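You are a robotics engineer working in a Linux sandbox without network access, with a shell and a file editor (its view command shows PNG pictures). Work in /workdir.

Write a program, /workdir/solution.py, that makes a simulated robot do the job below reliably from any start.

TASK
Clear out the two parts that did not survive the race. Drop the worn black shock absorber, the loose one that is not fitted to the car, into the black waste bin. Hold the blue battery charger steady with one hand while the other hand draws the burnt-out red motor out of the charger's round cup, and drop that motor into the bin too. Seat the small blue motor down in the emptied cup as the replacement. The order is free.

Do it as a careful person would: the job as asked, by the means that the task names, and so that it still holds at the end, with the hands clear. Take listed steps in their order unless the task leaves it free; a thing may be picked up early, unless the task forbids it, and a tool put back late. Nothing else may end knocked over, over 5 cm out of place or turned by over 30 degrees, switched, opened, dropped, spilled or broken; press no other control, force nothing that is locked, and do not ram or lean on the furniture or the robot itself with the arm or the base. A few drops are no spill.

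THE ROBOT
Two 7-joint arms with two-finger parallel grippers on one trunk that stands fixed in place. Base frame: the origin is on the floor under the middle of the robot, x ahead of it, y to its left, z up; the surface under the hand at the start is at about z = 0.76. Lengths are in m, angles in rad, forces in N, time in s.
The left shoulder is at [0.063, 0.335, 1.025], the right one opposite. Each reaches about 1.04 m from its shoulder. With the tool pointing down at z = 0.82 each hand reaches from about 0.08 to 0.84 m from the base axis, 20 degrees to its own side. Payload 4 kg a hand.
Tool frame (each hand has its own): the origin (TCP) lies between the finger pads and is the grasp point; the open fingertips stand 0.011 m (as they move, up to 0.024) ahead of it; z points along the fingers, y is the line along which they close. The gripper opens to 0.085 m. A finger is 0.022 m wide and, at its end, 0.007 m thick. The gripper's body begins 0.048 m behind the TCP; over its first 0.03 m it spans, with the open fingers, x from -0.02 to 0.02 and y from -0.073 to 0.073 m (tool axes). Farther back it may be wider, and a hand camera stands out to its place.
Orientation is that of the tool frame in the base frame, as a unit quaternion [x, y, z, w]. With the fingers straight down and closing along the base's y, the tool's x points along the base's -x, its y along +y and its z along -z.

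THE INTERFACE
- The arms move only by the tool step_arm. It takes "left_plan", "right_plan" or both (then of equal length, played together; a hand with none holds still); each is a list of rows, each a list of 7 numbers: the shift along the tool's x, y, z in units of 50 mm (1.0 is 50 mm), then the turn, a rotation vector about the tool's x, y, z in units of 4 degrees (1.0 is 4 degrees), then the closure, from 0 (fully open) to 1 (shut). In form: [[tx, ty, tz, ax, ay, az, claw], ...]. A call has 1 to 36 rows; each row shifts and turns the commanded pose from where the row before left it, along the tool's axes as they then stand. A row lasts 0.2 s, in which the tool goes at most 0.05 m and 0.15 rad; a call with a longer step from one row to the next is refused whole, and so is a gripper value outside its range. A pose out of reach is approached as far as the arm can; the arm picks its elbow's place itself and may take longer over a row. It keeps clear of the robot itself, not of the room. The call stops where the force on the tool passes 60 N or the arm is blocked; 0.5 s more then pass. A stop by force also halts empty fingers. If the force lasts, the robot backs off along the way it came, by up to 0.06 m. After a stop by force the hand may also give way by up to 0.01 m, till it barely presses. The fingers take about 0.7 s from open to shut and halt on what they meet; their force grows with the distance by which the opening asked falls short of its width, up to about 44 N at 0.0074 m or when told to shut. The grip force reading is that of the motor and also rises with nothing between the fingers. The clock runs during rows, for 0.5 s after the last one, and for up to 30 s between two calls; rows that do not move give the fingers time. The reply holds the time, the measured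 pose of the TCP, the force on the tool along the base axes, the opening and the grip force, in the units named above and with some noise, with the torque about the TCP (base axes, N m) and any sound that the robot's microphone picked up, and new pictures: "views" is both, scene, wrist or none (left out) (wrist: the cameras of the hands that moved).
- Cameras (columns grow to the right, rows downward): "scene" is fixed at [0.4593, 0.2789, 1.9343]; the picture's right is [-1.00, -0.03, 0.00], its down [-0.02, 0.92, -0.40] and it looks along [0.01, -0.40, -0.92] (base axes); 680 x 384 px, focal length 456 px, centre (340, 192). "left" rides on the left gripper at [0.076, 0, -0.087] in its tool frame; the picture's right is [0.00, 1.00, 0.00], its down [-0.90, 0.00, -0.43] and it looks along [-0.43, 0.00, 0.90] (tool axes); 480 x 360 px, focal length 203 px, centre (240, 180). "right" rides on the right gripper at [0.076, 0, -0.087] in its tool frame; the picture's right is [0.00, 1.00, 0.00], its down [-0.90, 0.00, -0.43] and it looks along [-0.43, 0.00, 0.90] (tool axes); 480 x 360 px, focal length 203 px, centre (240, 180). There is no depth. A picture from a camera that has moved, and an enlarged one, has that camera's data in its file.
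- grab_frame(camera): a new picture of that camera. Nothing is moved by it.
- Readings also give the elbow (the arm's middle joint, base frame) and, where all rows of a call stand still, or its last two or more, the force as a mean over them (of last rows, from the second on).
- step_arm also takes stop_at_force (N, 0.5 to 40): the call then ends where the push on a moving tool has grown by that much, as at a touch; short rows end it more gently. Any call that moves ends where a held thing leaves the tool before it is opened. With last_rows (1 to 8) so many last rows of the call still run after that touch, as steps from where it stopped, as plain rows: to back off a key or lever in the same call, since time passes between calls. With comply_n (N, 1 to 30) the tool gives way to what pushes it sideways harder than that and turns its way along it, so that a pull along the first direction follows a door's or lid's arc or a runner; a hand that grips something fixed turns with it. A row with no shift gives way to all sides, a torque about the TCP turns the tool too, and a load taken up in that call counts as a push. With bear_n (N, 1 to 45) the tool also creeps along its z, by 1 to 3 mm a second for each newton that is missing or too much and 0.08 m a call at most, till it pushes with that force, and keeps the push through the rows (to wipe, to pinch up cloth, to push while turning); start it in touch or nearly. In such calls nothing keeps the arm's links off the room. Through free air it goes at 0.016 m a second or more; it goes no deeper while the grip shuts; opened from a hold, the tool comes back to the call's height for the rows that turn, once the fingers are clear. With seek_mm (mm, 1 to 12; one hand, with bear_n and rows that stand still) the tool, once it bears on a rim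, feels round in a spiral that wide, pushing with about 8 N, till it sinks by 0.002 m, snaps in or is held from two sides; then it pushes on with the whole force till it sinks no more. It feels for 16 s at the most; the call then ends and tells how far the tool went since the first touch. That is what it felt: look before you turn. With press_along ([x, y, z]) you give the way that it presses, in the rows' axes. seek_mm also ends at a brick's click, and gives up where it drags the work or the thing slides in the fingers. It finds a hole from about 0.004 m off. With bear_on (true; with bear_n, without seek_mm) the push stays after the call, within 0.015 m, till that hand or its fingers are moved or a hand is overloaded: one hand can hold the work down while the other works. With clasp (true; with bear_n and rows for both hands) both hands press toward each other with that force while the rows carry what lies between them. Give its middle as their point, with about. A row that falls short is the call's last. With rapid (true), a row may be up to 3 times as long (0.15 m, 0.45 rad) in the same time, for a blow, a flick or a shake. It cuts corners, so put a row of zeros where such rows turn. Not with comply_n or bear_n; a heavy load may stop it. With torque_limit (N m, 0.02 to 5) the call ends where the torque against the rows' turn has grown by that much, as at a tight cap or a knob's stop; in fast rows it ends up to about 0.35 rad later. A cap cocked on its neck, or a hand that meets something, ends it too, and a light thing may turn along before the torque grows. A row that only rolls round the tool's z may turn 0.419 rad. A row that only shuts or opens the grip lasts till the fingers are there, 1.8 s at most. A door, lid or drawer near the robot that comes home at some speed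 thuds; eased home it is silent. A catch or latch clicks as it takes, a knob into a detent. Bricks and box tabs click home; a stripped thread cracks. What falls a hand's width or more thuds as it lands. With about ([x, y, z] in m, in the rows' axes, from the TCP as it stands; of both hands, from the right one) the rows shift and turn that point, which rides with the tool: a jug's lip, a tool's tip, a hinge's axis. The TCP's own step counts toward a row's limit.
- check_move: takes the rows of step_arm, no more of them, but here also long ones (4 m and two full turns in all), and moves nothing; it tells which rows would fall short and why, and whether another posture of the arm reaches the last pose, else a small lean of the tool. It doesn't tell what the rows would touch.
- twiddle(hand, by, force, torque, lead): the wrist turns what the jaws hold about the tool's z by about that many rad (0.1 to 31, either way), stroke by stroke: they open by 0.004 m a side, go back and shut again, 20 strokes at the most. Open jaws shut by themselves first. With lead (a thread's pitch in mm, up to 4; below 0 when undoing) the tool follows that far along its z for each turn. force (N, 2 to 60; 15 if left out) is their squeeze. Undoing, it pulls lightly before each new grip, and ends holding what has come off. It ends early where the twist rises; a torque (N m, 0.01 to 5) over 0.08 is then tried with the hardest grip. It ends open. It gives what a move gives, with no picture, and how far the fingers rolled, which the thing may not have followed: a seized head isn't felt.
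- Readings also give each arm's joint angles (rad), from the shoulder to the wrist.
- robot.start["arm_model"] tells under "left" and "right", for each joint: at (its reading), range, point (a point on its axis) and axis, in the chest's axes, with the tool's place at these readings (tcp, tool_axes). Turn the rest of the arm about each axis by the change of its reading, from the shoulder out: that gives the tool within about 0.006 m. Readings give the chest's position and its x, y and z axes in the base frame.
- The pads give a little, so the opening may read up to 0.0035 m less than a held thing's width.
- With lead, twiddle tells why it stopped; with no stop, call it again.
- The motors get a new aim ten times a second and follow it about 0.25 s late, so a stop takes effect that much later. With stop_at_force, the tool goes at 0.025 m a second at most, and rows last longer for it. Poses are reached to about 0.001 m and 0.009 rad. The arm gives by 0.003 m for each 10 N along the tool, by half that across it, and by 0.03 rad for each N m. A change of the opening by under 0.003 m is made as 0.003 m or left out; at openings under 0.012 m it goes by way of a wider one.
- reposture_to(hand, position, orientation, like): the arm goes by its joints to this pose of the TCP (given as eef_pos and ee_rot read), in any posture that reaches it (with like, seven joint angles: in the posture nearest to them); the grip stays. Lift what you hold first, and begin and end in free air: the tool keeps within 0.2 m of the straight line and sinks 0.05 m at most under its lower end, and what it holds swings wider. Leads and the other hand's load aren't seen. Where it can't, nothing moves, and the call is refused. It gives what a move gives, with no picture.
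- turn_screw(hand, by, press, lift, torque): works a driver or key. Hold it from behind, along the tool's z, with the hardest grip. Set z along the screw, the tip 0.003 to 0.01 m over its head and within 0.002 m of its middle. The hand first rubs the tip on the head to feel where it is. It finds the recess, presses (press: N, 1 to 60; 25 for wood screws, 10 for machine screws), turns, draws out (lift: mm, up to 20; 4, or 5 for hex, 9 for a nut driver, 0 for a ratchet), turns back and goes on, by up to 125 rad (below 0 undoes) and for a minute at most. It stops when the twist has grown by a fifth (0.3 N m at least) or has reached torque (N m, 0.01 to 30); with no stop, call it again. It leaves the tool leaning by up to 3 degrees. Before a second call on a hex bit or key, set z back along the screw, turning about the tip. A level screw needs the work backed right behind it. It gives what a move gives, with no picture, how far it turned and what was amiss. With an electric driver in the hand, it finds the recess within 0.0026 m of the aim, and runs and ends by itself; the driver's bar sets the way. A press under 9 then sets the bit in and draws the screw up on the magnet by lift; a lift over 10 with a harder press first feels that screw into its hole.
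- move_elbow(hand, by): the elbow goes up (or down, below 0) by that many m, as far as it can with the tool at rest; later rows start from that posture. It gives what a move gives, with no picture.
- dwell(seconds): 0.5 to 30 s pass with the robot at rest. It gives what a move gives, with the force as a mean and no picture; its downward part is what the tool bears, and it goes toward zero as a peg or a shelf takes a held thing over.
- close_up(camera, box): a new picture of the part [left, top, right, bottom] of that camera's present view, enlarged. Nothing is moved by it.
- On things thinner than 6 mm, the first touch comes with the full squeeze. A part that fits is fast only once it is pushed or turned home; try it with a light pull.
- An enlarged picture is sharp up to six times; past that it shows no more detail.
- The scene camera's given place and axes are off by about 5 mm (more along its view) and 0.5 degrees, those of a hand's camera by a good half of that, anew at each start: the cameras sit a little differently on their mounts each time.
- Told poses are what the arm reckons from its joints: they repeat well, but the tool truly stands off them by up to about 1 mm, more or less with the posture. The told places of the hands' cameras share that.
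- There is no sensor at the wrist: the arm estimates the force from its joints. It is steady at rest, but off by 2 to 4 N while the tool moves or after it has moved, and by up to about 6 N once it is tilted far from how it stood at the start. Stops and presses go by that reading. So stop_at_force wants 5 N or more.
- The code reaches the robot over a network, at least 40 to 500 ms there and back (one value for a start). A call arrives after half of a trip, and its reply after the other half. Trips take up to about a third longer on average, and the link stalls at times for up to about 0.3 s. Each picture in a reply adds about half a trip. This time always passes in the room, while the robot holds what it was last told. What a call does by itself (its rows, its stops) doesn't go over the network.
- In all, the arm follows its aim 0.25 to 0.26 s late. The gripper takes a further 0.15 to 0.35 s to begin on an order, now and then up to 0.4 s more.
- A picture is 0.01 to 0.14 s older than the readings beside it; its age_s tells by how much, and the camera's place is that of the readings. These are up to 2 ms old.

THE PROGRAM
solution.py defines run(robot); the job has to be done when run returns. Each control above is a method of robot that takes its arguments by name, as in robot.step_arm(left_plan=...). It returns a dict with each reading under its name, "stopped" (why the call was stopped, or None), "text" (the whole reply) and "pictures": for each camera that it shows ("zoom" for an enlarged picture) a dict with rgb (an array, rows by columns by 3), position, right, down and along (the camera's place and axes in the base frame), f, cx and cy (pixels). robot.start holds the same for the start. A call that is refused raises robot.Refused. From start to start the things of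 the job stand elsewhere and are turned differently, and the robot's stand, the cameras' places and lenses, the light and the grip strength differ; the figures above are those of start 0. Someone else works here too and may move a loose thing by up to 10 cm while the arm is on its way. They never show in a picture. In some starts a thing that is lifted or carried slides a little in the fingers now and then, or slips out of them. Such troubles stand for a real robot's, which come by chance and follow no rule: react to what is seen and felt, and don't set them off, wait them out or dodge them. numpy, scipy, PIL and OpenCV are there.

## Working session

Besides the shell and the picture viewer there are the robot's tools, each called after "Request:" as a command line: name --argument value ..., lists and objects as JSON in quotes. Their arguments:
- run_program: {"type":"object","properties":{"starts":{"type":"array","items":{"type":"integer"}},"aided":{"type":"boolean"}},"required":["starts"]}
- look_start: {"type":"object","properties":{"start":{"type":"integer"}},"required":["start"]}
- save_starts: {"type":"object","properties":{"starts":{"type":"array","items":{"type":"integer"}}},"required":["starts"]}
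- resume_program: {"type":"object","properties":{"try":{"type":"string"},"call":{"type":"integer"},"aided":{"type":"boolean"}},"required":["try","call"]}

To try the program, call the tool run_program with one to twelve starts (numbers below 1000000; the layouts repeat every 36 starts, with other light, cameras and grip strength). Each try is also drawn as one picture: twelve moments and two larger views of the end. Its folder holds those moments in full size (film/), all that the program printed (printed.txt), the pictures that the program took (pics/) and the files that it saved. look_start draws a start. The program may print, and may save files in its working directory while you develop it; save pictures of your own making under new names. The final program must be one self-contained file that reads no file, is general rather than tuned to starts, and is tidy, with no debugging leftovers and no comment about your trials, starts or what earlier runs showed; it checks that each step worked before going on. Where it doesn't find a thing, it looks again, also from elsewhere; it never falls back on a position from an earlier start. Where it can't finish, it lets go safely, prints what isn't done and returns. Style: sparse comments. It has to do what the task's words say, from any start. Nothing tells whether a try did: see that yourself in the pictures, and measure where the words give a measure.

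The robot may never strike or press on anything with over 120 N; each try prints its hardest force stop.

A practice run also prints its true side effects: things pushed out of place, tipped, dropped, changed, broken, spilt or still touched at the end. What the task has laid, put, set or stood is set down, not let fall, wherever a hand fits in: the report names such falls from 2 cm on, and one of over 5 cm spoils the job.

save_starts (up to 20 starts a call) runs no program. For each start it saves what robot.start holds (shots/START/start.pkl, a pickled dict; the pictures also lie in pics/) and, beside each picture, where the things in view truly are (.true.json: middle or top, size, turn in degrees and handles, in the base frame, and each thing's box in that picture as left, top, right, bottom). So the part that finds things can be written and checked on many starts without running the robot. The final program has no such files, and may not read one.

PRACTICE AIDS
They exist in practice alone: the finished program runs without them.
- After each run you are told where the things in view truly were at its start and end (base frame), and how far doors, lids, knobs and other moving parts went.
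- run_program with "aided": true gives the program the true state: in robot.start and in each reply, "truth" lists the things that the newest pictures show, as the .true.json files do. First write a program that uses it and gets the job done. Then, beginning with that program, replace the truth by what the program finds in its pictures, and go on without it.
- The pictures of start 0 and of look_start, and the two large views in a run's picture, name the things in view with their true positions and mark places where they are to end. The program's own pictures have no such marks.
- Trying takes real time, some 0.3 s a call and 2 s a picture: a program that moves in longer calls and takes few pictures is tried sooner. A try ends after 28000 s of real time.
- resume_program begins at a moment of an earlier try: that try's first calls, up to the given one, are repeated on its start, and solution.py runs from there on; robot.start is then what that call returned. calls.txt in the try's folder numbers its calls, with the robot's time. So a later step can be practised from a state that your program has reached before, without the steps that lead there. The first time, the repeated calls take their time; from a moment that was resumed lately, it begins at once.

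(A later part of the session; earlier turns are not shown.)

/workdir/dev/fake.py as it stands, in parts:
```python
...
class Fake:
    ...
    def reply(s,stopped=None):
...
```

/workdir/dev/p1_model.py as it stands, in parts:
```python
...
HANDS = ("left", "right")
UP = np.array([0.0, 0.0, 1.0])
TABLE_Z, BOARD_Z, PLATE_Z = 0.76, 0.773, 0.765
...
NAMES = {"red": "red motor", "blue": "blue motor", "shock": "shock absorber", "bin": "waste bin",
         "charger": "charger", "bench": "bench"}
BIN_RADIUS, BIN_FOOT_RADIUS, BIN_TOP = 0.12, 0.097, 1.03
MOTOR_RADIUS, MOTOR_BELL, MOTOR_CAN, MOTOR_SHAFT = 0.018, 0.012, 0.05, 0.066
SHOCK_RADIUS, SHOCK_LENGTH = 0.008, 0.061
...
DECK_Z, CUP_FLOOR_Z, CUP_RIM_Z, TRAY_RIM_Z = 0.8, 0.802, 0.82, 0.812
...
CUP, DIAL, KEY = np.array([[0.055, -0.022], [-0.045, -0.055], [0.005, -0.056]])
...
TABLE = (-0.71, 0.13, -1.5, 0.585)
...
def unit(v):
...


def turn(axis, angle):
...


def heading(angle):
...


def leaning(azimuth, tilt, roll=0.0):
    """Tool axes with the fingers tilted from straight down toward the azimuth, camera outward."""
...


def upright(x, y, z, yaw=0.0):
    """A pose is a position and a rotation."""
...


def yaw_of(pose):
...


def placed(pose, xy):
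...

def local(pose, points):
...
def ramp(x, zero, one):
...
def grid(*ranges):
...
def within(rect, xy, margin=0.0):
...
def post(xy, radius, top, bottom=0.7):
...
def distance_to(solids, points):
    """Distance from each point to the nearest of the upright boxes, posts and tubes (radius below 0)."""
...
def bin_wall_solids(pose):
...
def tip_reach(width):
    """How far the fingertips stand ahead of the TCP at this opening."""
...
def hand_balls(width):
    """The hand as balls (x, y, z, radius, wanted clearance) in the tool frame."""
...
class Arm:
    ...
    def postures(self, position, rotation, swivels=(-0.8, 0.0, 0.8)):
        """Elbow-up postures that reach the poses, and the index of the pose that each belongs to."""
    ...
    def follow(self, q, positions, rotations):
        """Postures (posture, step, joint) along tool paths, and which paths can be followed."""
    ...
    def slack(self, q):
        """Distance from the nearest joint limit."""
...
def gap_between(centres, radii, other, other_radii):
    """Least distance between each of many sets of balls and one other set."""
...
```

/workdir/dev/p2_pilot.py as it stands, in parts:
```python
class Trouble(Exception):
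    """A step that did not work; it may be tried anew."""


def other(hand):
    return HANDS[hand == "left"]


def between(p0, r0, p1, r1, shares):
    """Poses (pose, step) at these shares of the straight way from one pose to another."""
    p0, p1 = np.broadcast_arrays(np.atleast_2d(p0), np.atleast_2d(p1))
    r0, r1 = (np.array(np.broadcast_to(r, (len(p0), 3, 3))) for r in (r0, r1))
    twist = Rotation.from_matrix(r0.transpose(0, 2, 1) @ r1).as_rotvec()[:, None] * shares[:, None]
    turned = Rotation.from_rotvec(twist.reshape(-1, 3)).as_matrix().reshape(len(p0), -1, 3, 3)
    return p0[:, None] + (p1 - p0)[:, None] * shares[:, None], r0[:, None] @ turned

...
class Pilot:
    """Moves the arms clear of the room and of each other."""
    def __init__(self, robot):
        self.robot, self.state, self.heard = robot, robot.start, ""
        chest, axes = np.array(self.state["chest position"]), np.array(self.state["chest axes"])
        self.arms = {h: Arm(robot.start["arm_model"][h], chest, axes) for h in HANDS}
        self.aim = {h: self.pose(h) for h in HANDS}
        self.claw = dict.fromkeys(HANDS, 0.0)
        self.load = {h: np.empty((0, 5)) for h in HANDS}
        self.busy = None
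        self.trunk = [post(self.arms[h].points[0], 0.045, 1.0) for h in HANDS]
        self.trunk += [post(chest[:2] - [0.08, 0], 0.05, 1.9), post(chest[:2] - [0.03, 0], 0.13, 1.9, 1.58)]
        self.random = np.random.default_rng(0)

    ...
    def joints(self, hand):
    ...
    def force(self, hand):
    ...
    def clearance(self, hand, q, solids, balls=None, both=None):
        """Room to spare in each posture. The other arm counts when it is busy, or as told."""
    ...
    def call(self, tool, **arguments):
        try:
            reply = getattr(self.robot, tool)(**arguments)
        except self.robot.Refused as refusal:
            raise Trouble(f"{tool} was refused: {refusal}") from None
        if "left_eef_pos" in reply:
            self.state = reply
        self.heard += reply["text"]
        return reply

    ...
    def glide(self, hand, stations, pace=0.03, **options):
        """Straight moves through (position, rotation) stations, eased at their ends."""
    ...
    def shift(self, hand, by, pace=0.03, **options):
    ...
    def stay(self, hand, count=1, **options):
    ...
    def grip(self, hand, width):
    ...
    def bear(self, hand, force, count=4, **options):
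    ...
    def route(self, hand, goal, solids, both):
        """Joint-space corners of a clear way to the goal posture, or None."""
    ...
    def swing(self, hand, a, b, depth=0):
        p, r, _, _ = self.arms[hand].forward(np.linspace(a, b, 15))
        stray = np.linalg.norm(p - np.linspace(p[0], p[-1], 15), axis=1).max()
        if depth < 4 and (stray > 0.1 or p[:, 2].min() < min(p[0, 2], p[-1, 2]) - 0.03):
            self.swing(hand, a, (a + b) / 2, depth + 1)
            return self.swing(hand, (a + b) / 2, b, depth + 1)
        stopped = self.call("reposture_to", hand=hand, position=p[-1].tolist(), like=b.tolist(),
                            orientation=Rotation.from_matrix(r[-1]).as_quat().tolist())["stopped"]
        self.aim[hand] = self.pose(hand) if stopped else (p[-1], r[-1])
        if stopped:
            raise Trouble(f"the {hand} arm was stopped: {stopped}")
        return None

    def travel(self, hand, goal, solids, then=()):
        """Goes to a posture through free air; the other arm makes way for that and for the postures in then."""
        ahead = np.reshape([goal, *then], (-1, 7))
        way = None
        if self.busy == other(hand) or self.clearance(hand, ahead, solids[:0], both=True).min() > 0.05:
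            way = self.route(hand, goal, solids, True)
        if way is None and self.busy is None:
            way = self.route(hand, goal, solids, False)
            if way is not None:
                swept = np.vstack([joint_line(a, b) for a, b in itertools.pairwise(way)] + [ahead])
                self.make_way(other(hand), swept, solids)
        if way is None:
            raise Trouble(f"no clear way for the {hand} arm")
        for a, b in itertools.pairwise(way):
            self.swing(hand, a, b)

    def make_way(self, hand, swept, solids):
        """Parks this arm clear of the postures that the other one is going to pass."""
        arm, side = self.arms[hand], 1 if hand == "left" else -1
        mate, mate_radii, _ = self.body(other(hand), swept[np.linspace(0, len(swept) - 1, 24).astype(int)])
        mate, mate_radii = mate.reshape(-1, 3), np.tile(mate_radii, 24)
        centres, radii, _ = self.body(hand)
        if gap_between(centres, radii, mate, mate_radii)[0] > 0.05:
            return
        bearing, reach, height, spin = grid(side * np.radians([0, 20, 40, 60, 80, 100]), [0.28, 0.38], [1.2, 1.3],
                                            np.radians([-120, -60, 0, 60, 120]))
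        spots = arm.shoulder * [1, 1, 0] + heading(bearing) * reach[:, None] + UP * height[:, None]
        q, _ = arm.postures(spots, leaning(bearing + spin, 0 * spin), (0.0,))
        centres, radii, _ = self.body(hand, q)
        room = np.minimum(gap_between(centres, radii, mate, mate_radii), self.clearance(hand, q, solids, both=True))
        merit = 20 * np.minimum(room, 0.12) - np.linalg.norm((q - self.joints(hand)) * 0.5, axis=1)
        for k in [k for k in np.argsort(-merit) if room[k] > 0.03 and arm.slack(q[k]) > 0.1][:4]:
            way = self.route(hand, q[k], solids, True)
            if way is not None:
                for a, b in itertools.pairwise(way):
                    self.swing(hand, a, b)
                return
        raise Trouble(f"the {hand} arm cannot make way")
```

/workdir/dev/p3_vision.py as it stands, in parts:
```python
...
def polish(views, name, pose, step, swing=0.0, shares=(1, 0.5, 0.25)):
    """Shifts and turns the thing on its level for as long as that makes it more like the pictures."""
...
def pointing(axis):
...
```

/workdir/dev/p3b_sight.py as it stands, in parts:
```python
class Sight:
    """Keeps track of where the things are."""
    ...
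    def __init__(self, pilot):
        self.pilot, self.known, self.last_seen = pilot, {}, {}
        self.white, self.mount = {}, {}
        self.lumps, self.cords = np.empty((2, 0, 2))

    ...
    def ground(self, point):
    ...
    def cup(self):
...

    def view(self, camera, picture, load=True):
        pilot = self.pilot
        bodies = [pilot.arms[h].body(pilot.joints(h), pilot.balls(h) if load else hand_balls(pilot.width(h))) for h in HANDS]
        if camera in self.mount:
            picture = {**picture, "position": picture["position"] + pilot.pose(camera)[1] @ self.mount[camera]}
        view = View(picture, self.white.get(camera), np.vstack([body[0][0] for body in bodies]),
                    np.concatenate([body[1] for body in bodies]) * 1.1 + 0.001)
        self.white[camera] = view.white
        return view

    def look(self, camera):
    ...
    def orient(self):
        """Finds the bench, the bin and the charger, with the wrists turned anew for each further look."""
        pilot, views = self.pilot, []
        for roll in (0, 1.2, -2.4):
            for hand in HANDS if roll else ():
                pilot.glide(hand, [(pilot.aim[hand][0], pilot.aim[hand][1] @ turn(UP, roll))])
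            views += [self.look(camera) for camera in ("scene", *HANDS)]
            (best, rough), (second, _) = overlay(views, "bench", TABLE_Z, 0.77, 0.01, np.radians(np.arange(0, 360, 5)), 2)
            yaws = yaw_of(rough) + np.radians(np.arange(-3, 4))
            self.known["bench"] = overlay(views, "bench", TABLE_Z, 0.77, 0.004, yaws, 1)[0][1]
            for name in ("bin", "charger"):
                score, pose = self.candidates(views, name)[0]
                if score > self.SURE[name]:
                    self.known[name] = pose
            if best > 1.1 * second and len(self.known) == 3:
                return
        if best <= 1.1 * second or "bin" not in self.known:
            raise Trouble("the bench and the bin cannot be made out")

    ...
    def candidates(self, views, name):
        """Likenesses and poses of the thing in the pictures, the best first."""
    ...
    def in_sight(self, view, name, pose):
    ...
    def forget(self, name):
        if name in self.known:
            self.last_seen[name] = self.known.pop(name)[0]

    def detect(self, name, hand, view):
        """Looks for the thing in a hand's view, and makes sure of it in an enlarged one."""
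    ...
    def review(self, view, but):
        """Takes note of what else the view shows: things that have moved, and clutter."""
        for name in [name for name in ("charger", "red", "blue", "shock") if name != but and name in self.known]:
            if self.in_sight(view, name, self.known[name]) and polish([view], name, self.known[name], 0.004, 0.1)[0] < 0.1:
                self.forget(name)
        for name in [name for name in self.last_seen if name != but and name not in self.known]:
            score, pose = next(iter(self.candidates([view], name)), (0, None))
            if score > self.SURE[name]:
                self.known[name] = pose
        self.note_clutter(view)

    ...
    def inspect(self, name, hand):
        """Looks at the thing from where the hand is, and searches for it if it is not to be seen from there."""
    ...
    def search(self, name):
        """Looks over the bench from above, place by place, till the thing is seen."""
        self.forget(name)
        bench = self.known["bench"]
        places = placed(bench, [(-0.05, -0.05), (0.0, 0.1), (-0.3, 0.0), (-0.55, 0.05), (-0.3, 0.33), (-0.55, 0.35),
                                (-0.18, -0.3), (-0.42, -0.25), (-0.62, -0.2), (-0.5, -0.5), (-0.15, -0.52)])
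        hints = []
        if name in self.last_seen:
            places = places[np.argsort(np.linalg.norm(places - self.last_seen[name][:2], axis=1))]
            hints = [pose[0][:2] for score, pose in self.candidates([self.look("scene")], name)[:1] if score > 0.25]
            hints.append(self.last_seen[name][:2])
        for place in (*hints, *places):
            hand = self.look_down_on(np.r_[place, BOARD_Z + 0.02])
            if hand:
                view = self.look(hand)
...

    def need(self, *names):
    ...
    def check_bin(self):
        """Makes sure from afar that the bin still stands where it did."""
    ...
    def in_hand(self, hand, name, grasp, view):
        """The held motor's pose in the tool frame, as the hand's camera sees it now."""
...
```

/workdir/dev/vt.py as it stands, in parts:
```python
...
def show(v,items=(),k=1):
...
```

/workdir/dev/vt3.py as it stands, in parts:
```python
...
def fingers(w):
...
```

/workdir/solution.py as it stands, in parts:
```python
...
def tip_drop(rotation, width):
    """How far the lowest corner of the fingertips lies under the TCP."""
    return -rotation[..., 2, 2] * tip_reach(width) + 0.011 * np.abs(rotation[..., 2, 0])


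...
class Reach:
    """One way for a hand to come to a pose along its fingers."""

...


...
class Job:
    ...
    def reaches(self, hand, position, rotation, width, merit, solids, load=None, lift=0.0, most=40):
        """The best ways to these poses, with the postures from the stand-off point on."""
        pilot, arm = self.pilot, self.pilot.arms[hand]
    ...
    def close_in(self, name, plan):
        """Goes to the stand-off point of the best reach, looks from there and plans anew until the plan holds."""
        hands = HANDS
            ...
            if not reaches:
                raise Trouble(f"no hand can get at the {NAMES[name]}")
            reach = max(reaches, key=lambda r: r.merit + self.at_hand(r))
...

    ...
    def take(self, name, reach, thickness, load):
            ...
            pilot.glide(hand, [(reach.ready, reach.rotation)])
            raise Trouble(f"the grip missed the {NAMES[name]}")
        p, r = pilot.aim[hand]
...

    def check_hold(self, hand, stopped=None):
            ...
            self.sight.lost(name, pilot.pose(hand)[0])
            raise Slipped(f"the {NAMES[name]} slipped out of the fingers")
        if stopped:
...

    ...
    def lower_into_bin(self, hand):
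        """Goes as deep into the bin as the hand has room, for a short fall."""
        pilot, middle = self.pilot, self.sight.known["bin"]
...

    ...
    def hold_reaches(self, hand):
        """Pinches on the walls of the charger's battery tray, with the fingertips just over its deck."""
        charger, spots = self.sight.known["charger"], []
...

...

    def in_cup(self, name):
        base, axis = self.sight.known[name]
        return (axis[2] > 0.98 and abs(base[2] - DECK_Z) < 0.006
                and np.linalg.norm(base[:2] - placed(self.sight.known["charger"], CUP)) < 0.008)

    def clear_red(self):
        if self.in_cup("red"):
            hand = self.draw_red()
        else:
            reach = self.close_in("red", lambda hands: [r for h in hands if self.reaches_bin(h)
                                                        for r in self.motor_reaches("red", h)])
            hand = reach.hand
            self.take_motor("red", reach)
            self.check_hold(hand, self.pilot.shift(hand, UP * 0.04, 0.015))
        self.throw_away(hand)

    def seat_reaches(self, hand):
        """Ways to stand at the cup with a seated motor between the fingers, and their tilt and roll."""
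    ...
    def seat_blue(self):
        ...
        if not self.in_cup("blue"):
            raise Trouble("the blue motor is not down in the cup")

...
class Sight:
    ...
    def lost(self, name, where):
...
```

View /workdir/start0/pics/000_scene.png

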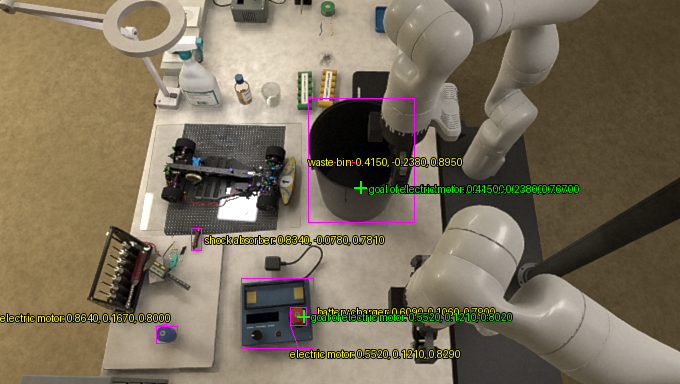

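```bash
cd /workdir && python - <<'EOF'
import re
p='dev/p2_pilot.py'; s=open(p).read()
s=s.replace('''    """A step that did not work; it may be tried anew."""
''','''    """A step that did not work; it may be tried anew."""


class NoWay(Trouble):
    """No clear move was found, and none was made."""


class Missing(Trouble):
    """A thing was searched for in vain."""


class Slipped(Trouble):
    """The held thing has left the fingers."""
''')
s=s.replace('self.robot, self.state, self.heard = robot, robot.start, ""','self.robot, self.state = robot, robot.start')
s=s.replace('''        self.heard += reply["text"]\n''','')
s=s.replace('''            raise Trouble(f"no clear way for the {hand} arm")''','''            raise NoWay(f"there is no clear way for the {hand} arm")''')
i=s.index('    def make_way(')
s=s[:i]+'''    def make_way(self, hand, swept, solids):
        """Parks this arm, if it is in the way of the postures that the other one is going to pass."""
        mate, radii, _ = self.body(other(hand), swept[np.linspace(0, len(swept) - 1, 24).astype(int)])
        mate = mate.reshape(-1, 3), np.tile(radii, 24)
        if gap_between(*self.body(hand)[:2], *mate)[0] < 0.04:
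            self.park(hand, solids, mate)

    def park(self, hand, solids, mate=None):
        """Raises the hand beside its shoulder, away from the other arm or from the balls in mate."""
        arm, side = self.arms[hand], 1 if hand == "left" else -1
        if mate is None:
            centres, radii, _ = self.body(other(hand))
            mate = centres[0], radii
        bearing, reach, height, spin, tilt = grid(side * np.radians(np.arange(-20, 121, 20)), [0.28, 0.38], [1.2, 1.3, 1.4],
                                                  np.radians([-120, -60, 0, 60, 120]), [0, 0.6])
        spots = arm.shoulder * [1, 1, 0] + heading(bearing) * (reach + 0.3 * tilt)[:, None] + UP * height[:, None]
        q, _ = arm.postures(spots, leaning(bearing, tilt, spin), (0.0, -0.6 * side, 0.6 * side))
        room = np.minimum(gap_between(*self.body(hand, q)[:2], *mate), self.clearance(hand, q, solids, both=True))
        merit = 20 * np.minimum(room, 0.12) - np.linalg.norm((q - self.joints(hand)) * 0.5, axis=1)
        for k in [k for k in np.argsort(-merit) if room[k] > 0.025 and arm.slack(q[k]) > 0.1][:40:8]:
            way = self.route(hand, q[k], solids, True)
            if way is not None:
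                for a, b in itertools.pairwise(way):
                    self.swing(hand, a, b)
                return
        raise NoWay(f"the {hand} arm cannot make way")
'''
open(p,'w').write(s)

p='dev/p3b_sight.py'; s=open(p).read()
s=s.replace('''        self.pilot, self.known, self.last_seen = pilot, {}, {}
''','''        self.pilot, self.known = pilot, {}
        self.lost = {"shock": None, "blue": None}  # things to be found, and where they last were
''')
s=s.replace('''    def view(self, camera''','''    def in_cup(self, name):
        if name not in self.known or "charger" not in self.known:
            return False
        off = self.known[name][0] - self.cup()
        return self.known[name][1][2, 2] > 0.98 and abs(off[2]) < 0.008 and np.hypot(*off[:2]) < 0.009

    def in_bin(self, point, margin):
        return np.linalg.norm((point - self.known["bin"][0])[..., :2], axis=-1) < BIN_RADIUS - margin

    def note(self, name, pose):
        riders = [motor for motor in ("red", "blue") if name == "charger" and self.in_cup(motor)]
        self.known[name] = pose
        self.lost.pop(name, None)
        for motor in riders:
            self.known[motor] = upright(*self.cup())

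    def view(self, camera''',1)
s=s.replace('''        if name in self.known:
            self.last_seen[name] = self.known.pop(name)[0]
''','''        if name in self.known and name not in ("bin", "charger"):
            self.lost[name] = self.known.pop(name)[0]
''')
s=s.replace('''            if score > self.SURE[name]:
                self.known[name] = pose
                return True''','''            if score > self.SURE[name]:
                self.note(name, pose)
                return True''')
s=s.replace('''        for name in [name for name in ("charger", "red", "blue", "shock") if name != but and name in self.known]:
            if self.in_sight(view, name, self.known[name]) and polish([view], name, self.known[name], 0.004, 0.1)[0] < 0.1:
                self.forget(name)
        for name in [name for name in self.last_seen if name != but and name not in self.known]:
            score, pose = next(iter(self.candidates([view], name)), (0, None))
            if score > self.SURE[name]:
                self.known[name] = pose
''','''        for name in [name for name in ("charger", "red", "blue", "shock") if name != but]:
            gone = (name in self.known and self.in_sight(view, name, self.known[name])
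                    and polish([view], name, self.known[name], 0.004, 0.1)[0] < 0.1)
            if gone:
                self.forget(name)
            if gone or name in self.lost:
                score, pose = next(iter(self.candidates([view], name)), (0, None))
                if score > self.SURE[name]:
                    self.note(name, pose)
''')
s=s.replace('''        hints = []
        if name in self.last_seen:
            places = places[np.argsort(np.linalg.norm(places - self.last_seen[name][:2], axis=1))]
            hints = [pose[0][:2] for score, pose in self.candidates([self.look("scene")], name)[:1] if score > 0.25]
            hints.append(self.last_seen[name][:2])
''','''        hints, last = [], self.known[name][0] if name in self.known else self.lost.get(name)
        if last is not None:
            places = places[np.argsort(np.linalg.norm(places - last[:2], axis=1))]
            hints = [pose[0][:2] for score, pose in self.candidates([self.look("scene")], name)[:1] if score > 0.25]
            hints.append(last[:2])
''')
open(p,'w').write(s)
EOF
cat > dev/p4_job.py <<'EOF'


STAND_OFF, LIFT = 0.075, 0.06


def tip_drop(rotation, width):
    """How far the lowest corner of the fingertips lies under the TCP."""
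    return (-rotation[..., 2, 2] * tip_reach(width) + 0.011 * np.abs(rotation[..., 2, 0])
            + (width / 2 + 0.005) * np.abs(rotation[..., 2, 1]))


def camera_under(rotation):
    return rotation[:, 2, 0] < -0.1


def motor_grips(pose):
    """Tool poses that grip the can near its top, and the style of each: its tilt, roll and depth on the motor."""
    base, axis = pose[0], pose[1][:, 2]
    side = unit(np.cross(UP, axis)) if axis[2] < 0.99 else np.array([0.0, 1, 0])
    styles = np.transpose(grid(np.radians(np.arange(0, 161, 5)), [0, np.pi], [0.013, 0.006]))
    azimuth, style = grid(np.radians(np.arange(-180, 180, 10)), np.arange(len(styles)))
    tilt, roll, depth = styles[style].T
    rotation = np.array([np.cross(side, axis), side, axis]).T @ leaning(azimuth, tilt, roll)
    position = base + axis * 0.0395 - rotation[:, :, 2] * (tip_reach(2 * MOTOR_RADIUS) - depth)[:, None]
    floor = base[2] - MOTOR_RADIUS * np.hypot(*axis[:2])
    keep = (rotation[:, 2, 2] < 0.1) & (position[:, 2] - tip_drop(rotation, 2 * MOTOR_RADIUS) > floor + 0.001)
    keep &= (depth > 0.01) | (tilt > 0.5)
    return position[keep], rotation[keep], style[keep], 100 * (depth[keep] - 0.013)


def shock_grips(pose):
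    """Tool poses that grip the shock absorber across its body, and the merit of each."""
    middle, axis = pose[0], pose[1][:, 2]
    skew, tilt, roll, along, over = grid(np.radians(np.arange(-55, 56, 5)), np.radians(np.arange(-65, 66, 5)),
                                         [0, np.pi], [-0.004, 0.002], [0.0015, 0.0055])
    rotation = leaning(np.arctan2(axis[1], axis[0]) + skew, tilt, roll)
    position = middle + axis * along[:, None] - rotation[:, :, 2] * (tip_reach(2 * SHOCK_RADIUS) - 0.005)
    position[:, 2] = middle[2] - SHOCK_RADIUS + over + tip_drop(rotation, 2 * SHOCK_RADIUS)
    return position, rotation, -3 * skew ** 2 - 0.8 * np.abs(tilt) - 400 * over - 0.3 * camera_under(rotation)


class Reach:
    """One way for a hand to come to a pose along its fingers."""

    def __init__(self, hand, index, position, rotation, width, trail, merit):
        self.hand, self.index, self.position, self.rotation = hand, index, position, rotation
        self.width, self.trail, self.merit = width, trail, merit
        self.ready = position - rotation[:, 2] * STAND_OFF


class Handler:
    """Takes, carries and sets down things, one at a time."""

    def __init__(self, robot):
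        self.pilot = Pilot(robot)
        self.sight = Sight(self.pilot)
        self.hand = self.held = self.grasp = self.rest = None
        self.failed = []

    def reaches(self, hand, position, rotation, width, merit, solids, lift=0.0, most=40):
        """The best ways to these poses, with the postures from the stand-off point on."""
        pilot, arm = self.pilot, self.pilot.arms[hand]
        balls = hand_balls(width)
        centres = position[:, None] + balls[:, :3] @ rotation.transpose(0, 2, 1)
        fits = np.flatnonzero((distance_to(solids, centres) - balls[:, 3] - balls[:, 4]).min(1) > 0)
        q, index = arm.postures(position[fits], rotation[fits], (-1.0, -0.5, 0.0, 0.5, 1.0))
        good = arm.slack(q) > 0.12
        q, index = q[good], fits[index[good]]
        if not len(q):
            return []
        wide = balls[balls[:, 3] > 0.01]
        room = pilot.clearance(hand, q, solids, wide)
        score = (merit[index] + 40 * np.minimum(room, 0.03) + 2 * np.minimum(arm.slack(q), 0.45)
                 - 0.12 * np.linalg.norm(q - pilot.joints(hand), axis=1) - 0.1 * q[:, 2] ** 2)
        for reach in [reach for reach in self.failed if reach.hand == hand]:
            score -= 2 * ((np.linalg.norm(position[index] - reach.position, axis=1) < 0.02)
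                          & ((rotation[index] * reach.rotation).sum((1, 2)) > 2.85))
        best = [k for k in np.argsort(-score) if room[k] > 0][:12 * most]
        if not best:
            return []
        q, index, score = q[best], index[best], score[best]
        p, r, shares = position[index], rotation[index], np.linspace(0.2, 1, 5)
        back, good = arm.follow(q, *between(p, r, p - r[:, :, 2] * STAND_OFF, r, shares))
        good &= (pilot.clearance(hand, back, solids, balls).min(1) > 0) & (arm.slack(back).min(1) > 0.08)
        trail = np.concatenate([back[:, ::-1], q[:, None]], 1)
        if lift:
            up, free = arm.follow(q, *between(p, r, p + UP * lift, r, shares))
            good &= free & (pilot.clearance(hand, up, solids, wide).min(1) > 0) & (arm.slack(up).min(1) > 0.05)
            trail = np.concatenate([trail, up], 1)
        picks = np.flatnonzero(good)
        picks = picks[np.sort(np.unique(index[picks], return_index=True)[1])][:most]
        return [Reach(hand, index[k], p[k], r[k], width, trail[k], score[k]) for k in picks]

    def is_at(self, reach):
        p, r = self.pilot.aim[reach.hand]
        return np.linalg.norm(p - reach.ready) < 0.04 and (r * reach.rotation).sum() > 2.85

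    def come_to(self, reach):
        pilot, hand = self.pilot, reach.hand
        if abs(pilot.width(hand) - reach.width) > 0.003:
            pilot.grip(hand, reach.width)
        if not self.is_at(reach) or np.abs(pilot.joints(hand) - reach.trail[0]).max() > 0.15:
            pilot.travel(hand, reach.trail[0], self.sight.solids(), reach.trail[1:])
        pilot.glide(hand, [(reach.ready, reach.rotation)])

    def close_in(self, name, plan):
        """Goes to the stand-off point of the best reach, looks from there and plans anew until the plan holds."""
        looker = None
        for _ in range(8):
            self.sight.need(name)
            reaches = looker and plan((looker,)) or plan(HANDS)
            if not reaches:
                raise NoWay(f"no hand can get at the {NAMES[name]}")
            reach = max(reaches, key=lambda r: r.merit + 0.5 * self.is_at(r))
            holds = reach.hand == looker and self.is_at(reach)
            try:
                self.come_to(reach)
            except NoWay:
                self.failed.append(reach)
                looker = None
                continue
            if holds:
                return reach
            looker = reach.hand
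            self.sight.inspect(name, looker)
        raise Trouble(f"the hand does not get to the {NAMES[name]}")

    def pinch(self, reach, thinnest, thickest):
        """Goes in and grips, or else backs out."""
        pilot, hand = self.pilot, reach.hand
        pilot.glide(hand, [(reach.position, reach.rotation)], 0.02, stop_at_force=9)
        if np.linalg.norm(pilot.pose(hand)[0] - reach.position) < 0.005 and thinnest < pilot.grip(hand, 0) < thickest:
            return
        self.failed.append(reach)
        self.back_out(reach)
        raise Trouble("the grip missed")

    def back_out(self, reach):
        self.pilot.grip(reach.hand, reach.width)
        self.pilot.shift(reach.hand, -self.pilot.aim[reach.hand][1][:, 2] * STAND_OFF, 0.02)

    def take(self, name, reach):
        pilot, hand = self.pilot, reach.hand
        self.pinch(reach, *((0.009, 0.025) if name == "shock" else (0.031, 0.039)))
        (p, r), (base, turned) = pilot.aim[hand], self.sight.known.pop(name)
        # The fingers draw the thing to their middle and square to them.
        axis = turned[:, 2] @ r
        square = Rotation.align_vectors([axis * [1, 0, 1]], [axis])[0].as_matrix()
        self.hand, self.held, self.rest = hand, name, turned
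        self.set_grasp(((base - p) @ r * [1, 0, 1], square @ r.T @ turned))
        self.check_hold(pilot.shift(hand, UP * LIFT, 0.012))

    def set_grasp(self, grasp):
        """Notes the held thing's pose in the tool frame."""
        along, radius = ((-0.024, 0, 0.024), 0.01) if self.held == "shock" else ((0.012, 0.035), 0.021)
        self.grasp = grasp
        self.pilot.load[self.hand] = np.array([[*(grasp[0] + grasp[1][:, 2] * s), radius, 0.002] for s in along])

    def let_go(self):
        self.pilot.load[self.hand] = np.empty((0, 5))
        self.hand = self.held = None

    def check_hold(self, stopped=None):
        pilot, hand, name = self.pilot, self.hand, self.held
        if stopped:
            pilot.stay(hand, 4)
        if pilot.width(hand) < 0.0015:
            self.let_go()
            self.sight.lost[name] = pilot.pose(hand)[0]
            pilot.call("dwell", seconds=2)
            raise Slipped(f"the {NAMES[name]} slipped out of the fingers")
        if stopped:
            raise Trouble(f"the {hand} arm was stopped: {stopped}")

    def fall_risk(self, points):
        """Cost per metre of carrying the thing here: a fall is worse from high up, on other things or near an edge."""
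        sight = self.sight
        spots = np.concatenate([points[..., :2], 0 * points[..., :1] + 0.79], -1)
        crowded = ramp(distance_to([solid for solid in sight.solids(("bin",)) if solid[7] > 0.78], spots), 0.09, 0.02)
        crowded = np.maximum(crowded, ~within(TABLE, local(sight.known["bench"], points), -0.1))
        risk = 0.5 + (points[..., 2] - TABLE_Z) * (6 + 30 * crowded)
        if self.held == "blue":
            return risk + 50 * (sight.in_bin(points, -0.03) & (points[..., 2] > BIN_TOP))
        return np.where(sight.in_bin(points, 0.025), 0.5, risk)

    def carry(self, position, rotation, merit):
        """Carries the held thing to one of the tool poses, low and over open bench where it can. Returns which."""
        pilot, hand, solids = self.pilot, self.hand, self.sight.solids()
        arm, random = pilot.arms[hand], pilot.random
        q, index = arm.postures(position, rotation, (-1.0, -0.5, 0.0, 0.5, 1.0))
        room = pilot.clearance(hand, q, solids) if len(q) else np.empty(0)
        good = (room > 0) & (arm.slack(q) > 0.12)
        if not good.any():
            raise NoWay(f"the {hand} hand cannot bring the {NAMES[self.held]} there")
        score = (merit[index] + 30 * np.minimum(room, 0.03) + 2 * np.minimum(arm.slack(q), 0.4))[good]
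        q, index = q[good], index[good]
        p0, r0 = pilot.aim[hand]
        twist = Rotation.from_matrix(r0.T @ rotation[index]).as_rotvec()
        odds = np.exp(2 * (score - 0.5 * np.linalg.norm(twist, axis=1)))
        count = 500
        pick = random.choice(len(q), count, p=odds / odds.sum())
        p3, r3 = position[index[pick]], rotation[index[pick]]
        spread = 0.3 * np.linalg.norm((p3 - p0)[:, :2], axis=1, keepdims=True)
        p1 = p0 + (p3 - p0) * random.uniform(0, 0.9, (count, 1))
        p1[:, :2] += random.normal(size=(count, 2)) * spread * random.uniform(0, 1, (count, 1))
        p1[:, 2] = p0[2] + random.exponential(0.03, count)
        p2 = p1.copy()
        p2[:, 2] = np.maximum(p1[:, 2], p3[:, 2])
        shares = np.sort(random.uniform(0, 1, (count, 2)))
        r1, r2 = (r0 @ Rotation.from_rotvec(twist[pick] * shares[:, k, None]).as_matrix() for k in (0, 1))
        stations = [(np.tile(p0, (count, 1)), np.tile(r0, (count, 1, 1))), (p1, r1), (p2, r2), (p3, r3)]
        legs = [between(*a, *b, np.arange(1, 15) / 14) for a, b in itertools.pairwise(stations)]
        path, turned = (np.concatenate(part, 1) for part in zip(*legs))
        trail, good = arm.follow(np.tile(pilot.joints(hand), (count, 1)), path, turned)
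        room = pilot.clearance(hand, trail, solids)
        travelled = np.linalg.norm(path - p0, axis=2)
        good &= (room > np.minimum(pilot.clearance(hand, pilot.joints(hand), solids) - 0.002 + 0.2 * travelled, 0)).all(1)
        good &= arm.slack(trail[:, 3:]).min(1) > 0.06
        steps = np.linalg.norm(np.diff(path, axis=1), axis=2)
        worth = (merit[index[pick]] + 2 * np.minimum(arm.slack(trail[:, -1]), 0.4) + 20 * np.minimum(room[:, -1], 0.03)
                 + 40 * np.minimum(room + 0.3 * np.maximum(0, 0.1 - travelled), 0.025).min(1)
                 - (steps * self.fall_risk(path[:, 1:])).sum(1) - 0.2 * np.linalg.norm(twist[pick], axis=1))
        if good.any():
            k = np.flatnonzero(good)[np.argmax(worth[good])]
            pilot.make_way(other(hand), trail[k], solids)
            self.check_hold()
            self.check_hold(pilot.glide(hand, [(p[k], r[k]) for p, r in stations[1:]], 0.035))
            return index[pick[k]]
        k = np.argmax(score - 0.2 * np.linalg.norm(q - pilot.joints(hand), axis=1))
        try:
            pilot.travel(hand, q[k], solids)
        except Trouble:
            pilot.stay(hand, 4)
            raise
        finally:
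            self.check_hold()
        return index[k]

    def hover(self, position, rotation, merit):
        """Carries the held thing to just over one of these poses of its own. Returns the hand's way down to it."""
        turned = rotation @ self.grasp[1].T
        ways = self.reaches(self.hand, position - turned @ self.grasp[0], turned, self.pilot.width(self.hand) + 0.016,
                            merit, self.sight.solids(), LIFT, 72)
        if not ways:
            raise NoWay(f"the {self.hand} hand cannot set the {NAMES[self.held]} down there")
        return ways[self.carry(*(np.array(part) for part in zip(*((w.position + UP * LIFT, w.rotation, w.merit) for w in ways))))]

    def release(self, way):
        """Opens the fingers round the thing where it stands, and backs out."""
        (p, r), name = self.pilot.pose(self.hand), self.held
        self.sight.note(name, (p + r @ self.grasp[0], r @ self.grasp[1]))
        self.let_go()
        self.back_out(way)

    def put_down(self):
        """Sets the held thing on open bench that both hands reach: upright if it can, or else pointing at the robot."""
        sight, pilot = self.sight, self.pilot
        spots = np.transpose(grid(np.arange(0.3, 0.85, 0.03), np.arange(-0.45, 0.46, 0.03), [0.79]))
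        levels = np.array([[sight.ground(spot + off) for off in 0.05 * heading(np.arange(8) * np.pi / 4)] for spot in spots])
        room = distance_to([solid for solid in sight.solids() if solid[7] > 0.775]
                           + [post(xy, 0.005, 0.8) for xy in sight.cords], spots)
        good = (np.ptp(levels, axis=1) == 0) & (room > 0.05) & within(TABLE, local(sight.known["bench"], spots), -0.1)
        worth = (15 * np.minimum(room, 0.12) - 4 * np.linalg.norm(spots[:, :2] - [0.55, 0], axis=1)
                 - 2 * np.linalg.norm(spots - pilot.aim[self.hand][0], axis=1))
        best = [k for k in np.argsort(-worth) if good[k]][:60:2]
        rests = [(np.eye(3), 0.0, 2.0)] if self.held != "shock" else []
        if self.rest[2, 2] < 0.3:
            rests.append((self.rest, SHOCK_RADIUS if self.held == "shock" else MOTOR_RADIUS, 0.0))
        spot, yaw, rest = grid(np.array(best, int), np.radians(np.arange(0, 360, 15)), np.arange(len(rests)))
        rotation, height, bonus = (np.array(part)[rest] for part in zip(*rests))
        rotation = turn(UP, yaw) @ rotation
        way = self.hover(np.c_[spots[spot, :2], levels[spot, 0] + height], rotation, worth[spot] + bonus - rotation[:, 0, 2])
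        pilot.shift(self.hand, -UP * (LIFT + 0.006), 0.015, stop_at_force=6)
        self.check_hold()
        self.release(way)


class Job(Handler):
    """The task's three steps."""

    def drop_poses(self):
        azimuth, tilt, roll, inward = grid(np.radians(np.arange(-180, 180, 15)), np.radians(np.arange(0, 91, 15)),
                                           [0, np.pi], [0, 0.025, 0.05])
        position = np.r_[self.sight.known["bin"][0][:2], BIN_TOP + 0.07] - heading(azimuth) * inward[:, None]
        return position, leaning(azimuth, tilt, roll), -25 * inward - 3 * np.maximum(tilt - 0.15, 0)

    def bin_merit(self, hand):
        """How well this hand gets over the bin; minus infinity if it does not."""
        position, rotation, merit = self.drop_poses()
        q, index = self.pilot.arms[hand].postures(position, rotation, (0.0,))
        if not len(q):
            return -np.inf
        good = (self.pilot.arms[hand].slack(q) > 0.15) & (self.pilot.clearance(hand, q, self.sight.solids(), both=False) > 0.005)
        return 0.5 * merit[index[good]].max(initial=-np.inf)

    def lower_into_bin(self):
        """Goes as deep into the bin as the hand has room, for a short fall."""
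        pilot, hand, pose = self.pilot, self.hand, self.sight.known["bin"]
        (p, r), arm = pilot.aim[hand], pilot.arms[hand]
        lowest = 0.95 if self.held == "shock" else 0.85
        dx, dy, z = grid(np.arange(-0.04, 0.041, 0.01), np.arange(-0.04, 0.041, 0.01), np.arange(lowest, p[2], 0.02))
        goals = np.c_[pose[0][0] + dx, pose[0][1] + dy, z]
        trail, good = arm.follow(np.tile(pilot.joints(hand), (len(z), 1)), *between(p, r, goals, r, np.arange(1, 11) / 10))
        solids = self.sight.solids(("bin",)) + bin_wall_solids(pose)
        room = np.minimum(pilot.clearance(hand, trail, solids, both=True).min(1),
                          pilot.clearance(hand, trail, solids, hand_balls(0.05)).min(1))
        good &= (room > 0) & (arm.slack(trail).min(1) > 0.05)
        if good.any():
            cost = z + 1.2 * np.hypot(dx, dy) - 5 * np.minimum(room, 0.012)
            self.check_hold(pilot.glide(hand, [(goals[good][np.argmin(cost[good])], r)]))

    def throw_away(self):
        pilot, sight, hand = self.pilot, self.sight, self.hand
        sight.check_bin()
        for _ in range(4):
            self.carry(*self.drop_poses())
            sight.inspect("bin", hand)
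            if sight.in_bin(pilot.pose(hand)[0], 0.055):
                break
        else:
            raise Trouble("the hand does not get over the bin")
        above = pilot.aim[hand]
        try:
            self.lower_into_bin()
            pilot.grip(hand, 0.05)
            self.let_go()
            pilot.stay(hand, 2)
        finally:
            pilot.glide(hand, [above])
        if pilot.grip(hand, 0) > 0.003:
            raise Trouble("something is still between the fingers")

    def grip_reaches(self, name, hand, styles=None, most=40):
        """Ways to grip a loose thing; styles, if given, holds the merit of each usable style of grip on a motor."""
        pose, found = self.sight.known[name], []
        if name == "shock":
            (position, rotation, merit), widths = shock_grips(pose), {0.036: 0, 0.046: 0, 0.056: 0}
        else:
            (position, rotation, style, merit), widths = motor_grips(pose), {0.06: 0, 0.048: -0.6}
            merit = merit - 1.2 * np.abs(np.arccos(np.clip(-rotation[:, 2, 2], -1, 1)) - 0.35) - 0.3 * camera_under(rotation)
            if styles is not None:
                merit = merit + [styles.get(s, -np.inf) for s in style]
                position, rotation, merit = (part[np.isfinite(merit)] for part in (position, rotation, merit))
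        for width, cost in widths.items():
            found += self.reaches(hand, position, rotation, width, merit + cost, self.sight.solids(), LIFT, most)
            if found and name != "shock":
                break
        return found

    def waste_reaches(self, name, hands, most=20):
        found = []
        for hand in hands:
            merit = self.bin_merit(hand)
            for reach in self.grip_reaches(name, hand, most=most) if np.isfinite(merit) else []:
                reach.merit += merit
                found.append(reach)
        return found

    def pick_up(self, name, plan):
        """Takes a loose thing by one of the planned grips; if there is none, it is first moved to a better place."""
        try:
            reach = self.close_in(name, plan)
        except NoWay:
            self.take(name, self.close_in(name, lambda hands: [r for hand in hands for r in self.grip_reaches(name, hand)]))
            self.put_down()
            reach = self.close_in(name, plan)
        self.take(name, reach)

    def hold_reaches(self, hand):
        """Pinches on the walls of the charger's battery tray, with the fingertips just over its deck."""
        charger = self.sight.known["charger"]
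        spots = [(-0.0735, 0.038, np.pi / 2), (0.0735, 0.04, np.pi / 2)]
        spots += [(x, y, 0.0) for x in (-0.052, -0.025, 0.0, 0.03) for y in (0.0665, 0.0095)]
        spot, tilt, roll = grid(np.arange(len(spots)), np.radians(np.arange(-65, 66, 5)), [0, np.pi])
        spots = np.array(spots)[spot]
        rotation = leaning(yaw_of(charger) + spots[:, 2], tilt, roll)
        position = np.c_[placed(charger, spots[:, :2]), DECK_Z + 0.002 + tip_drop(rotation, 0)]
        position[:, :2] -= rotation[:, :2, 2] * (tip_reach(0) - 0.004)
        merit = -np.abs(tilt) - 0.3 * camera_under(rotation) + 6 * np.linalg.norm(spots[:, :2] - CUP, axis=1)
        return self.reaches(hand, position, rotation, 0.022, merit, self.sight.solids(), most=60)

    def paired_holds(self, hands):
        """Holds on the charger that leave the other hand room to draw the red motor."""
        self.sight.need("red")
        pilot, found = self.pilot, []
        for hand in hands:
            draws = self.grip_reaches("red", other(hand), most=150)
            if not draws:
                continue
            merits = np.array([draw.merit for draw in draws]) + max(self.bin_merit(other(hand)), -5)
            trails = np.vstack([draw.trail[[0, 5, -1]] for draw in draws])
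            centres, radii, _ = pilot.arms[other(hand)].body(trails, hand_balls(0.06))
            for hold in self.hold_reaches(hand):
                body, body_radii, _ = pilot.arms[hand].body(hold.trail[-1], hand_balls(0.003))
                gap = gap_between(centres, radii, body[0], body_radii).reshape(-1, 3).min(1)
                if gap.max() > 0.022:
                    hold.merit += (merits + 40 * np.minimum(gap, 0.06))[gap > 0.022].max()
                    found.append(hold)
        return found

    def draw_red(self):
        pilot = self.pilot
        hold = self.close_in("charger", self.paired_holds)
        self.pinch(hold, 0.001, 0.008)
        try:
            pilot.bear(hold.hand, 14, bear_on=True)
            pilot.busy = hold.hand
            self.take("red", self.close_in("red", lambda _: self.grip_reaches("red", other(hold.hand))))
        except NoWay:
            self.failed.append(hold)
            raise
        finally:
            pilot.busy = None
            self.back_out(hold)

    def discard(self, name):
        sight = self.sight
        last = sight.lost.get(name)
        if last is not None and sight.in_bin(last, 0.035) and last[2] > 0.84:
            del sight.lost[name]
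            return
        sight.need(name)
        if sight.in_bin(sight.known[name][0], 0.02):
            del sight.known[name]
            return
        if name == "red" and np.linalg.norm(sight.known[name][0] - sight.cup()) < 0.025:
            self.draw_red()
        else:
            self.pick_up(name, lambda hands: self.waste_reaches(name, hands))
        self.throw_away()

    def blue_reaches(self, hands):
        """Grips on the blue motor with which the hand also gets down to the cup."""
        position, rotation, style, _ = motor_grips(upright(*self.sight.cup()))
        found = []
        for hand in hands:
            seats = self.reaches(hand, position, rotation, 0.052, 0.0 * style, self.sight.solids(("blue",)), LIFT, 2000)
            styles = {style[seat.index]: 0.5 * seat.merit for seat in reversed(seats)}
            found += self.grip_reaches("blue", hand, styles)
        return found

    def lower_into_cup(self):
        """Lines the held motor up with the cup by sight and lowers it by feel. True if it got to the cup's floor."""
        pilot, sight, hand = self.pilot, self.sight, self.hand

        def over_cup(height):
            r = pilot.aim[hand][1]
            r = pointing(r @ self.grasp[1][:, 2]).T @ r
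            return sight.cup() + UP * height - r @ self.grasp[0], r

        def is_down():
            p, r = pilot.pose(hand)
            return (p + r @ self.grasp[0])[2] < CUP_FLOOR_Z + 0.007

        view = sight.look(hand)
        self.set_grasp(sight.in_hand(hand, "blue", self.grasp, view))
        if not sight.detect("charger", hand, view):
            sight.search("charger")
        if np.linalg.norm(over_cup(LIFT)[0] - pilot.aim[hand][0]) > 0.025:
            return False
        self.check_hold(pilot.glide(hand, [over_cup(0.035), over_cup(0.026)], 0.015))
        pilot.shift(hand, -UP * 0.036, 0.01, stop_at_force=8)
        if not is_down():
            pilot.bear(hand, 10, seek_mm=7)
        self.check_hold()
        if is_down():
            return True
        self.check_hold(pilot.glide(hand, [(pilot.aim[hand][0] + UP * 0.02, pilot.aim[hand][1]), over_cup(LIFT)], 0.015))
        return False

    def seat_blue(self):
        sight = self.sight
        sight.need("blue")
        if not sight.in_cup("blue"):
            self.pick_up("blue", self.blue_reaches)
            yaws = np.radians(np.arange(0, 360, 5))
            for _ in range(4):
                way = self.hover(np.tile(sight.cup(), (len(yaws), 1)), turn(UP, yaws), 0 * yaws)
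                if self.lower_into_cup():
                    break
                self.failed.append(way)
            else:
                raise Trouble("the blue motor does not go into the cup")
            self.release(way)
            view = sight.look(way.hand)
            sight.detect("charger", way.hand, view)
            if not sight.detect("blue", way.hand, view):
                sight.search("blue")
        if not sight.in_cup("blue"):
            raise Trouble("the blue motor is not down in the cup")

    def cup_is_free(self):
        known = self.sight.known
        return "red" not in known or np.linalg.norm(known["red"][0][:2] - self.sight.cup()[:2]) > 0.06

    def free_hands(self):
        """Sets down what is still held; failing that, lowers it till it touches something."""
        try:
            if self.held:
                self.put_down()
        except Trouble:
            if self.held:
                hand, name = self.hand, self.held
                self.pilot.shift(hand, -UP * 0.35, 0.02, stop_at_force=6)
                self.pilot.grip(hand, 0.06)
                self.let_go()
                self.sight.lost[name] = self.pilot.pose(hand)[0] * [1, 1, 0]
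                self.pilot.shift(hand, UP * 0.1)

    def work(self, undone):
        """Does the steps in undone, which maps each to the reason why it is not done yet."""
        sight = self.sight
        sight.orient()
        sight.need("charger", "blue")
        sight.note("red", upright(*sight.cup()))
        queue, setbacks = list(undone), dict.fromkeys(undone, 0.0)
        while queue:
            name = queue.pop(0)
            try:
                if name != "blue":
                    self.discard(name)
                elif self.cup_is_free():
                    self.seat_blue()
                else:
                    raise Trouble("the cup is not empty")
                del undone[name]
            except Trouble as trouble:
                undone[name] = str(trouble)
                self.free_hands()
                setbacks[name] += {Slipped: 0.5, Missing: 2}.get(type(trouble), 1)
                if setbacks[name] < 4:
                    queue.insert(0 if isinstance(trouble, Slipped) else len(queue), name)


def run(robot):
    job = Job(robot)
    undone = dict.fromkeys(("shock", "red", "blue"), "it was not begun")
    try:
        job.work(undone)
        for hand in HANDS:
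            if job.pilot.pose(hand)[0][2] < 1.15:
                job.pilot.park(hand, job.sight.solids())
    except Trouble as trouble:
        print(f"Stopped: {trouble}.")
    for name, reason in undone.items():
        print(f"Not done: the {NAMES[name]} is not in the {'cup' if name == 'blue' else 'bin'} ({reason}).")
    if not undone:
        print("Done: the shock absorber and the red motor are in the bin, and the blue motor is in the cup.")
EOF
cat > dev/harness.py <<'EOF'


import pickle, time, traceback, functools
DBG = open("dbg.txt", "w")
LOG = []
def dbg(*a): print(*a, file=DBG, flush=True)
def _f(v, k=3): return "[" + " ".join(f"{x:.{k}f}" for x in np.ravel(v)) + "]"
def _desc(r):
    z = r.rotation[:, 2]
    return f"{r.hand[0]} {_f(r.position)} az{np.degrees(np.arctan2(z[1], z[0])):.0f} t{np.degrees(np.arccos(min(1, -z[2]))):.0f}{'v' if r.rotation[2, 0] < -0.05 else ''} w{r.width * 1000:.0f} m{r.merit:.1f}"
_run = run
_S = {"truth": {}, "pics": 0, "depth": 0}
def _wrap(cls, name, show=lambda *a, **k: "", res=None):
    f = getattr(cls, name)
    @functools.wraps(f)
    def g(self, *a, **k):
        pilot = getattr(self, "pilot", self)
        dbg(" " * _S["depth"] + f"{name} {show(*a, **k)} t={pilot.state['t']:.0f}")
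        _S["depth"] += 1
        try:
            r = f(self, *a, **k)
            if res: dbg(" " * _S["depth"] + "->", res(self, r, *a))
            return r
        except Trouble as e:
            if not hasattr(e, "told"): dbg(" " * _S["depth"] + "!!", type(e).__name__, e); e.told = 1
            raise
        finally:
            _S["depth"] -= 1
    setattr(cls, name, g)
def _err(name, pose):
    T = _S["truth"]
    key = {"bin": "waste bin", "charger": "battery charger", "shock": "shock absorber"}.get(name, "electric motor")
    c = pose[0] + (pose[1][:, 2] * 0.027 if name in ("red", "blue") else 0)
    ts = T.get(key)
    s = f"{_f(c)} " + (f"yaw{np.degrees(yaw_of(pose)):.0f}" if name in ("bin", "charger") else f"ax{_f(pose[1][:, 2], 2)}")
    if not ts: return s
    t = min(ts, key=lambda t: np.linalg.norm(c - t["centre"]))
    e = (c - t["centre"]) * 1000
    return s + f" err{_f(e[:2] if name in ('bin', 'charger') else e, 1)} true yaw{t['yaw']:.0f} tilt{t['tilt']:.0f}"
_call = Pilot.call
def _loud(self, tool, **a):
    r = _call(self, tool, **a)
    if r.get("pictures"):
        _S["pics"] += 1
        for cam, pic in r["pictures"].items():
            LOG.append(dict(n=_S["pics"], cam=a.get("camera"), zoom=cam == "zoom", pic=pic, truth=r.get("truth"), known=dict(_S["job"].sight.known), load=dict(self.load),
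                            held=(_S["job"].hand, _S["job"].held, _S["job"].grasp), state={k: v for k, v in self.state.items() if k not in ("pictures", "text", "truth")}))
        now = {}
        for t in r.get("truth") or []:
            if "centre" in t: now.setdefault(t["name"], []).append(t)
        _S["truth"].update(now)
    extra = [l for l in r["text"].split("\n") if l and not l.startswith(("left_", "right_", "chest", "t:", "truth", "left joints", "right joints")) and "cx and cy" not in l]
    extra = [l[:170] for l in extra if "taken" not in l]
    if extra and not r.get("pictures"): dbg(" " * _S["depth"] + "#", tool, self.state["t"], extra)
    return r
Pilot.call = _loud
for _n in ("discard", "pick_up", "close_in"): _wrap(Job, _n, lambda n, *a: n)
for _n in ("seat_blue", "draw_red", "throw_away", "put_down", "hover"): _wrap(Job, _n)
_wrap(Job, "carry", res=lambda s, r, *a: f"{_f(s.pilot.aim[s.hand][0])} tilt {np.degrees(np.arccos(-s.pilot.aim[s.hand][1][2, 2].clip(-1, 1))):.0f}")
_wrap(Job, "lower_into_bin", res=lambda s, r, *a: _f(s.pilot.aim[s.hand][0]))
_wrap(Job, "lower_into_cup", res=lambda s, r, *a: f"{r} base {_f(s.pilot.pose(s.hand)[0] + s.pilot.pose(s.hand)[1] @ s.grasp[0], 4)} F{_f(s.pilot.force(s.hand), 1)}")
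_wrap(Job, "pinch", lambda r, *a: _desc(r), lambda s, _, r, *a: f"width {s.pilot.width(r.hand):.4f}")
_wrap(Job, "come_to", lambda r: _desc(r))
_wrap(Pilot, "park", lambda h, *a: h)
_wrap(Sight, "search", lambda n: n)
_wrap(Sight, "orient", res=lambda s, r: f"bench {_f(s.known['bench'][0])} {np.degrees(yaw_of(s.known['bench'])):.0f} " + " ".join(_err(n, p) for n, p in s.known.items() if n != "bench"))
_wrap(Sight, "look_down_on", lambda p: _f(p), lambda s, r, *a: r)
_wrap(Sight, "in_hand", res=lambda s, r, h, n, g, v: f"pic{_S['pics']} moved {_f((r[0] - g[0]) * 1000, 1)} " + _err(n, (s.pilot.pose(h)[0] + s.pilot.pose(h)[1] @ r[0], s.pilot.pose(h)[1] @ r[1])))
_note, _forget, _detect, _review = Sight.note, Sight.forget, Sight.detect, Sight.review
def _n(self, name, pose): dbg(" " * _S["depth"] + f"= {name} pic{_S['pics']}", _err(name, pose)); _note(self, name, pose)
def _g(self, name):
    if name in self.known: dbg(" " * _S["depth"] + f"forget {name} pic{_S['pics']}")
    _forget(self, name)
def _d(self, name, hand, view):
    r = _detect(self, name, hand, view)
    if not r: dbg(" " * _S["depth"] + f"NOT SEEN {name} pic{_S['pics']}")
    return r
def _r(self, view, but):
    _review(self, view, but)
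    if len(self.lumps): dbg(" " * _S["depth"] + f"lumps {len(self.lumps)} {_f(self.lumps.min(0))} {_f(self.lumps.max(0))} cords {len(self.cords)}")
Sight.note, Sight.forget, Sight.detect, Sight.review = _n, _g, _d, _r
_init = Job.__init__
def _i(self, robot): _init(self, robot); _S["job"] = self
Job.__init__ = _i
def run(robot):
    try:
        _run(robot)
    except Exception:
        dbg(traceback.format_exc()); print("CRASH", traceback.format_exc()[-300:])
    finally:
        s = _S["job"].sight
        dbg("end t", _S["job"].pilot.state["t"], "cpu", round(time.process_time()))
        pickle.dump(dict(log=LOG, white=s.white, mount=s.mount, start={k: v for k, v in robot.start.items() if k != "pictures"}), open("log.pkl", "wb"))
EOF
cat > dev/build.sh <<'EOF'
#!/bin/bash
cd /workdir
cat dev/p1_model.py dev/p2_pilot.py dev/p3_vision.py dev/p3b_sight.py dev/p4_job.py > dev/clean.py
if [ "$1" = final ]; then cp dev/clean.py solution.py; else cat dev/clean.py dev/harness.py > solution.py; fi
python -m py_compile solution.py && wc -l dev/clean.py; rm -rf __pycache__
EOF
chmod +x dev/build.sh; dev/build.sh; python -m pyflakes dev/clean.py 2>&1 | head
```

```text
1635 dev/clean.py
python3.13: No module named pyflakes
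```

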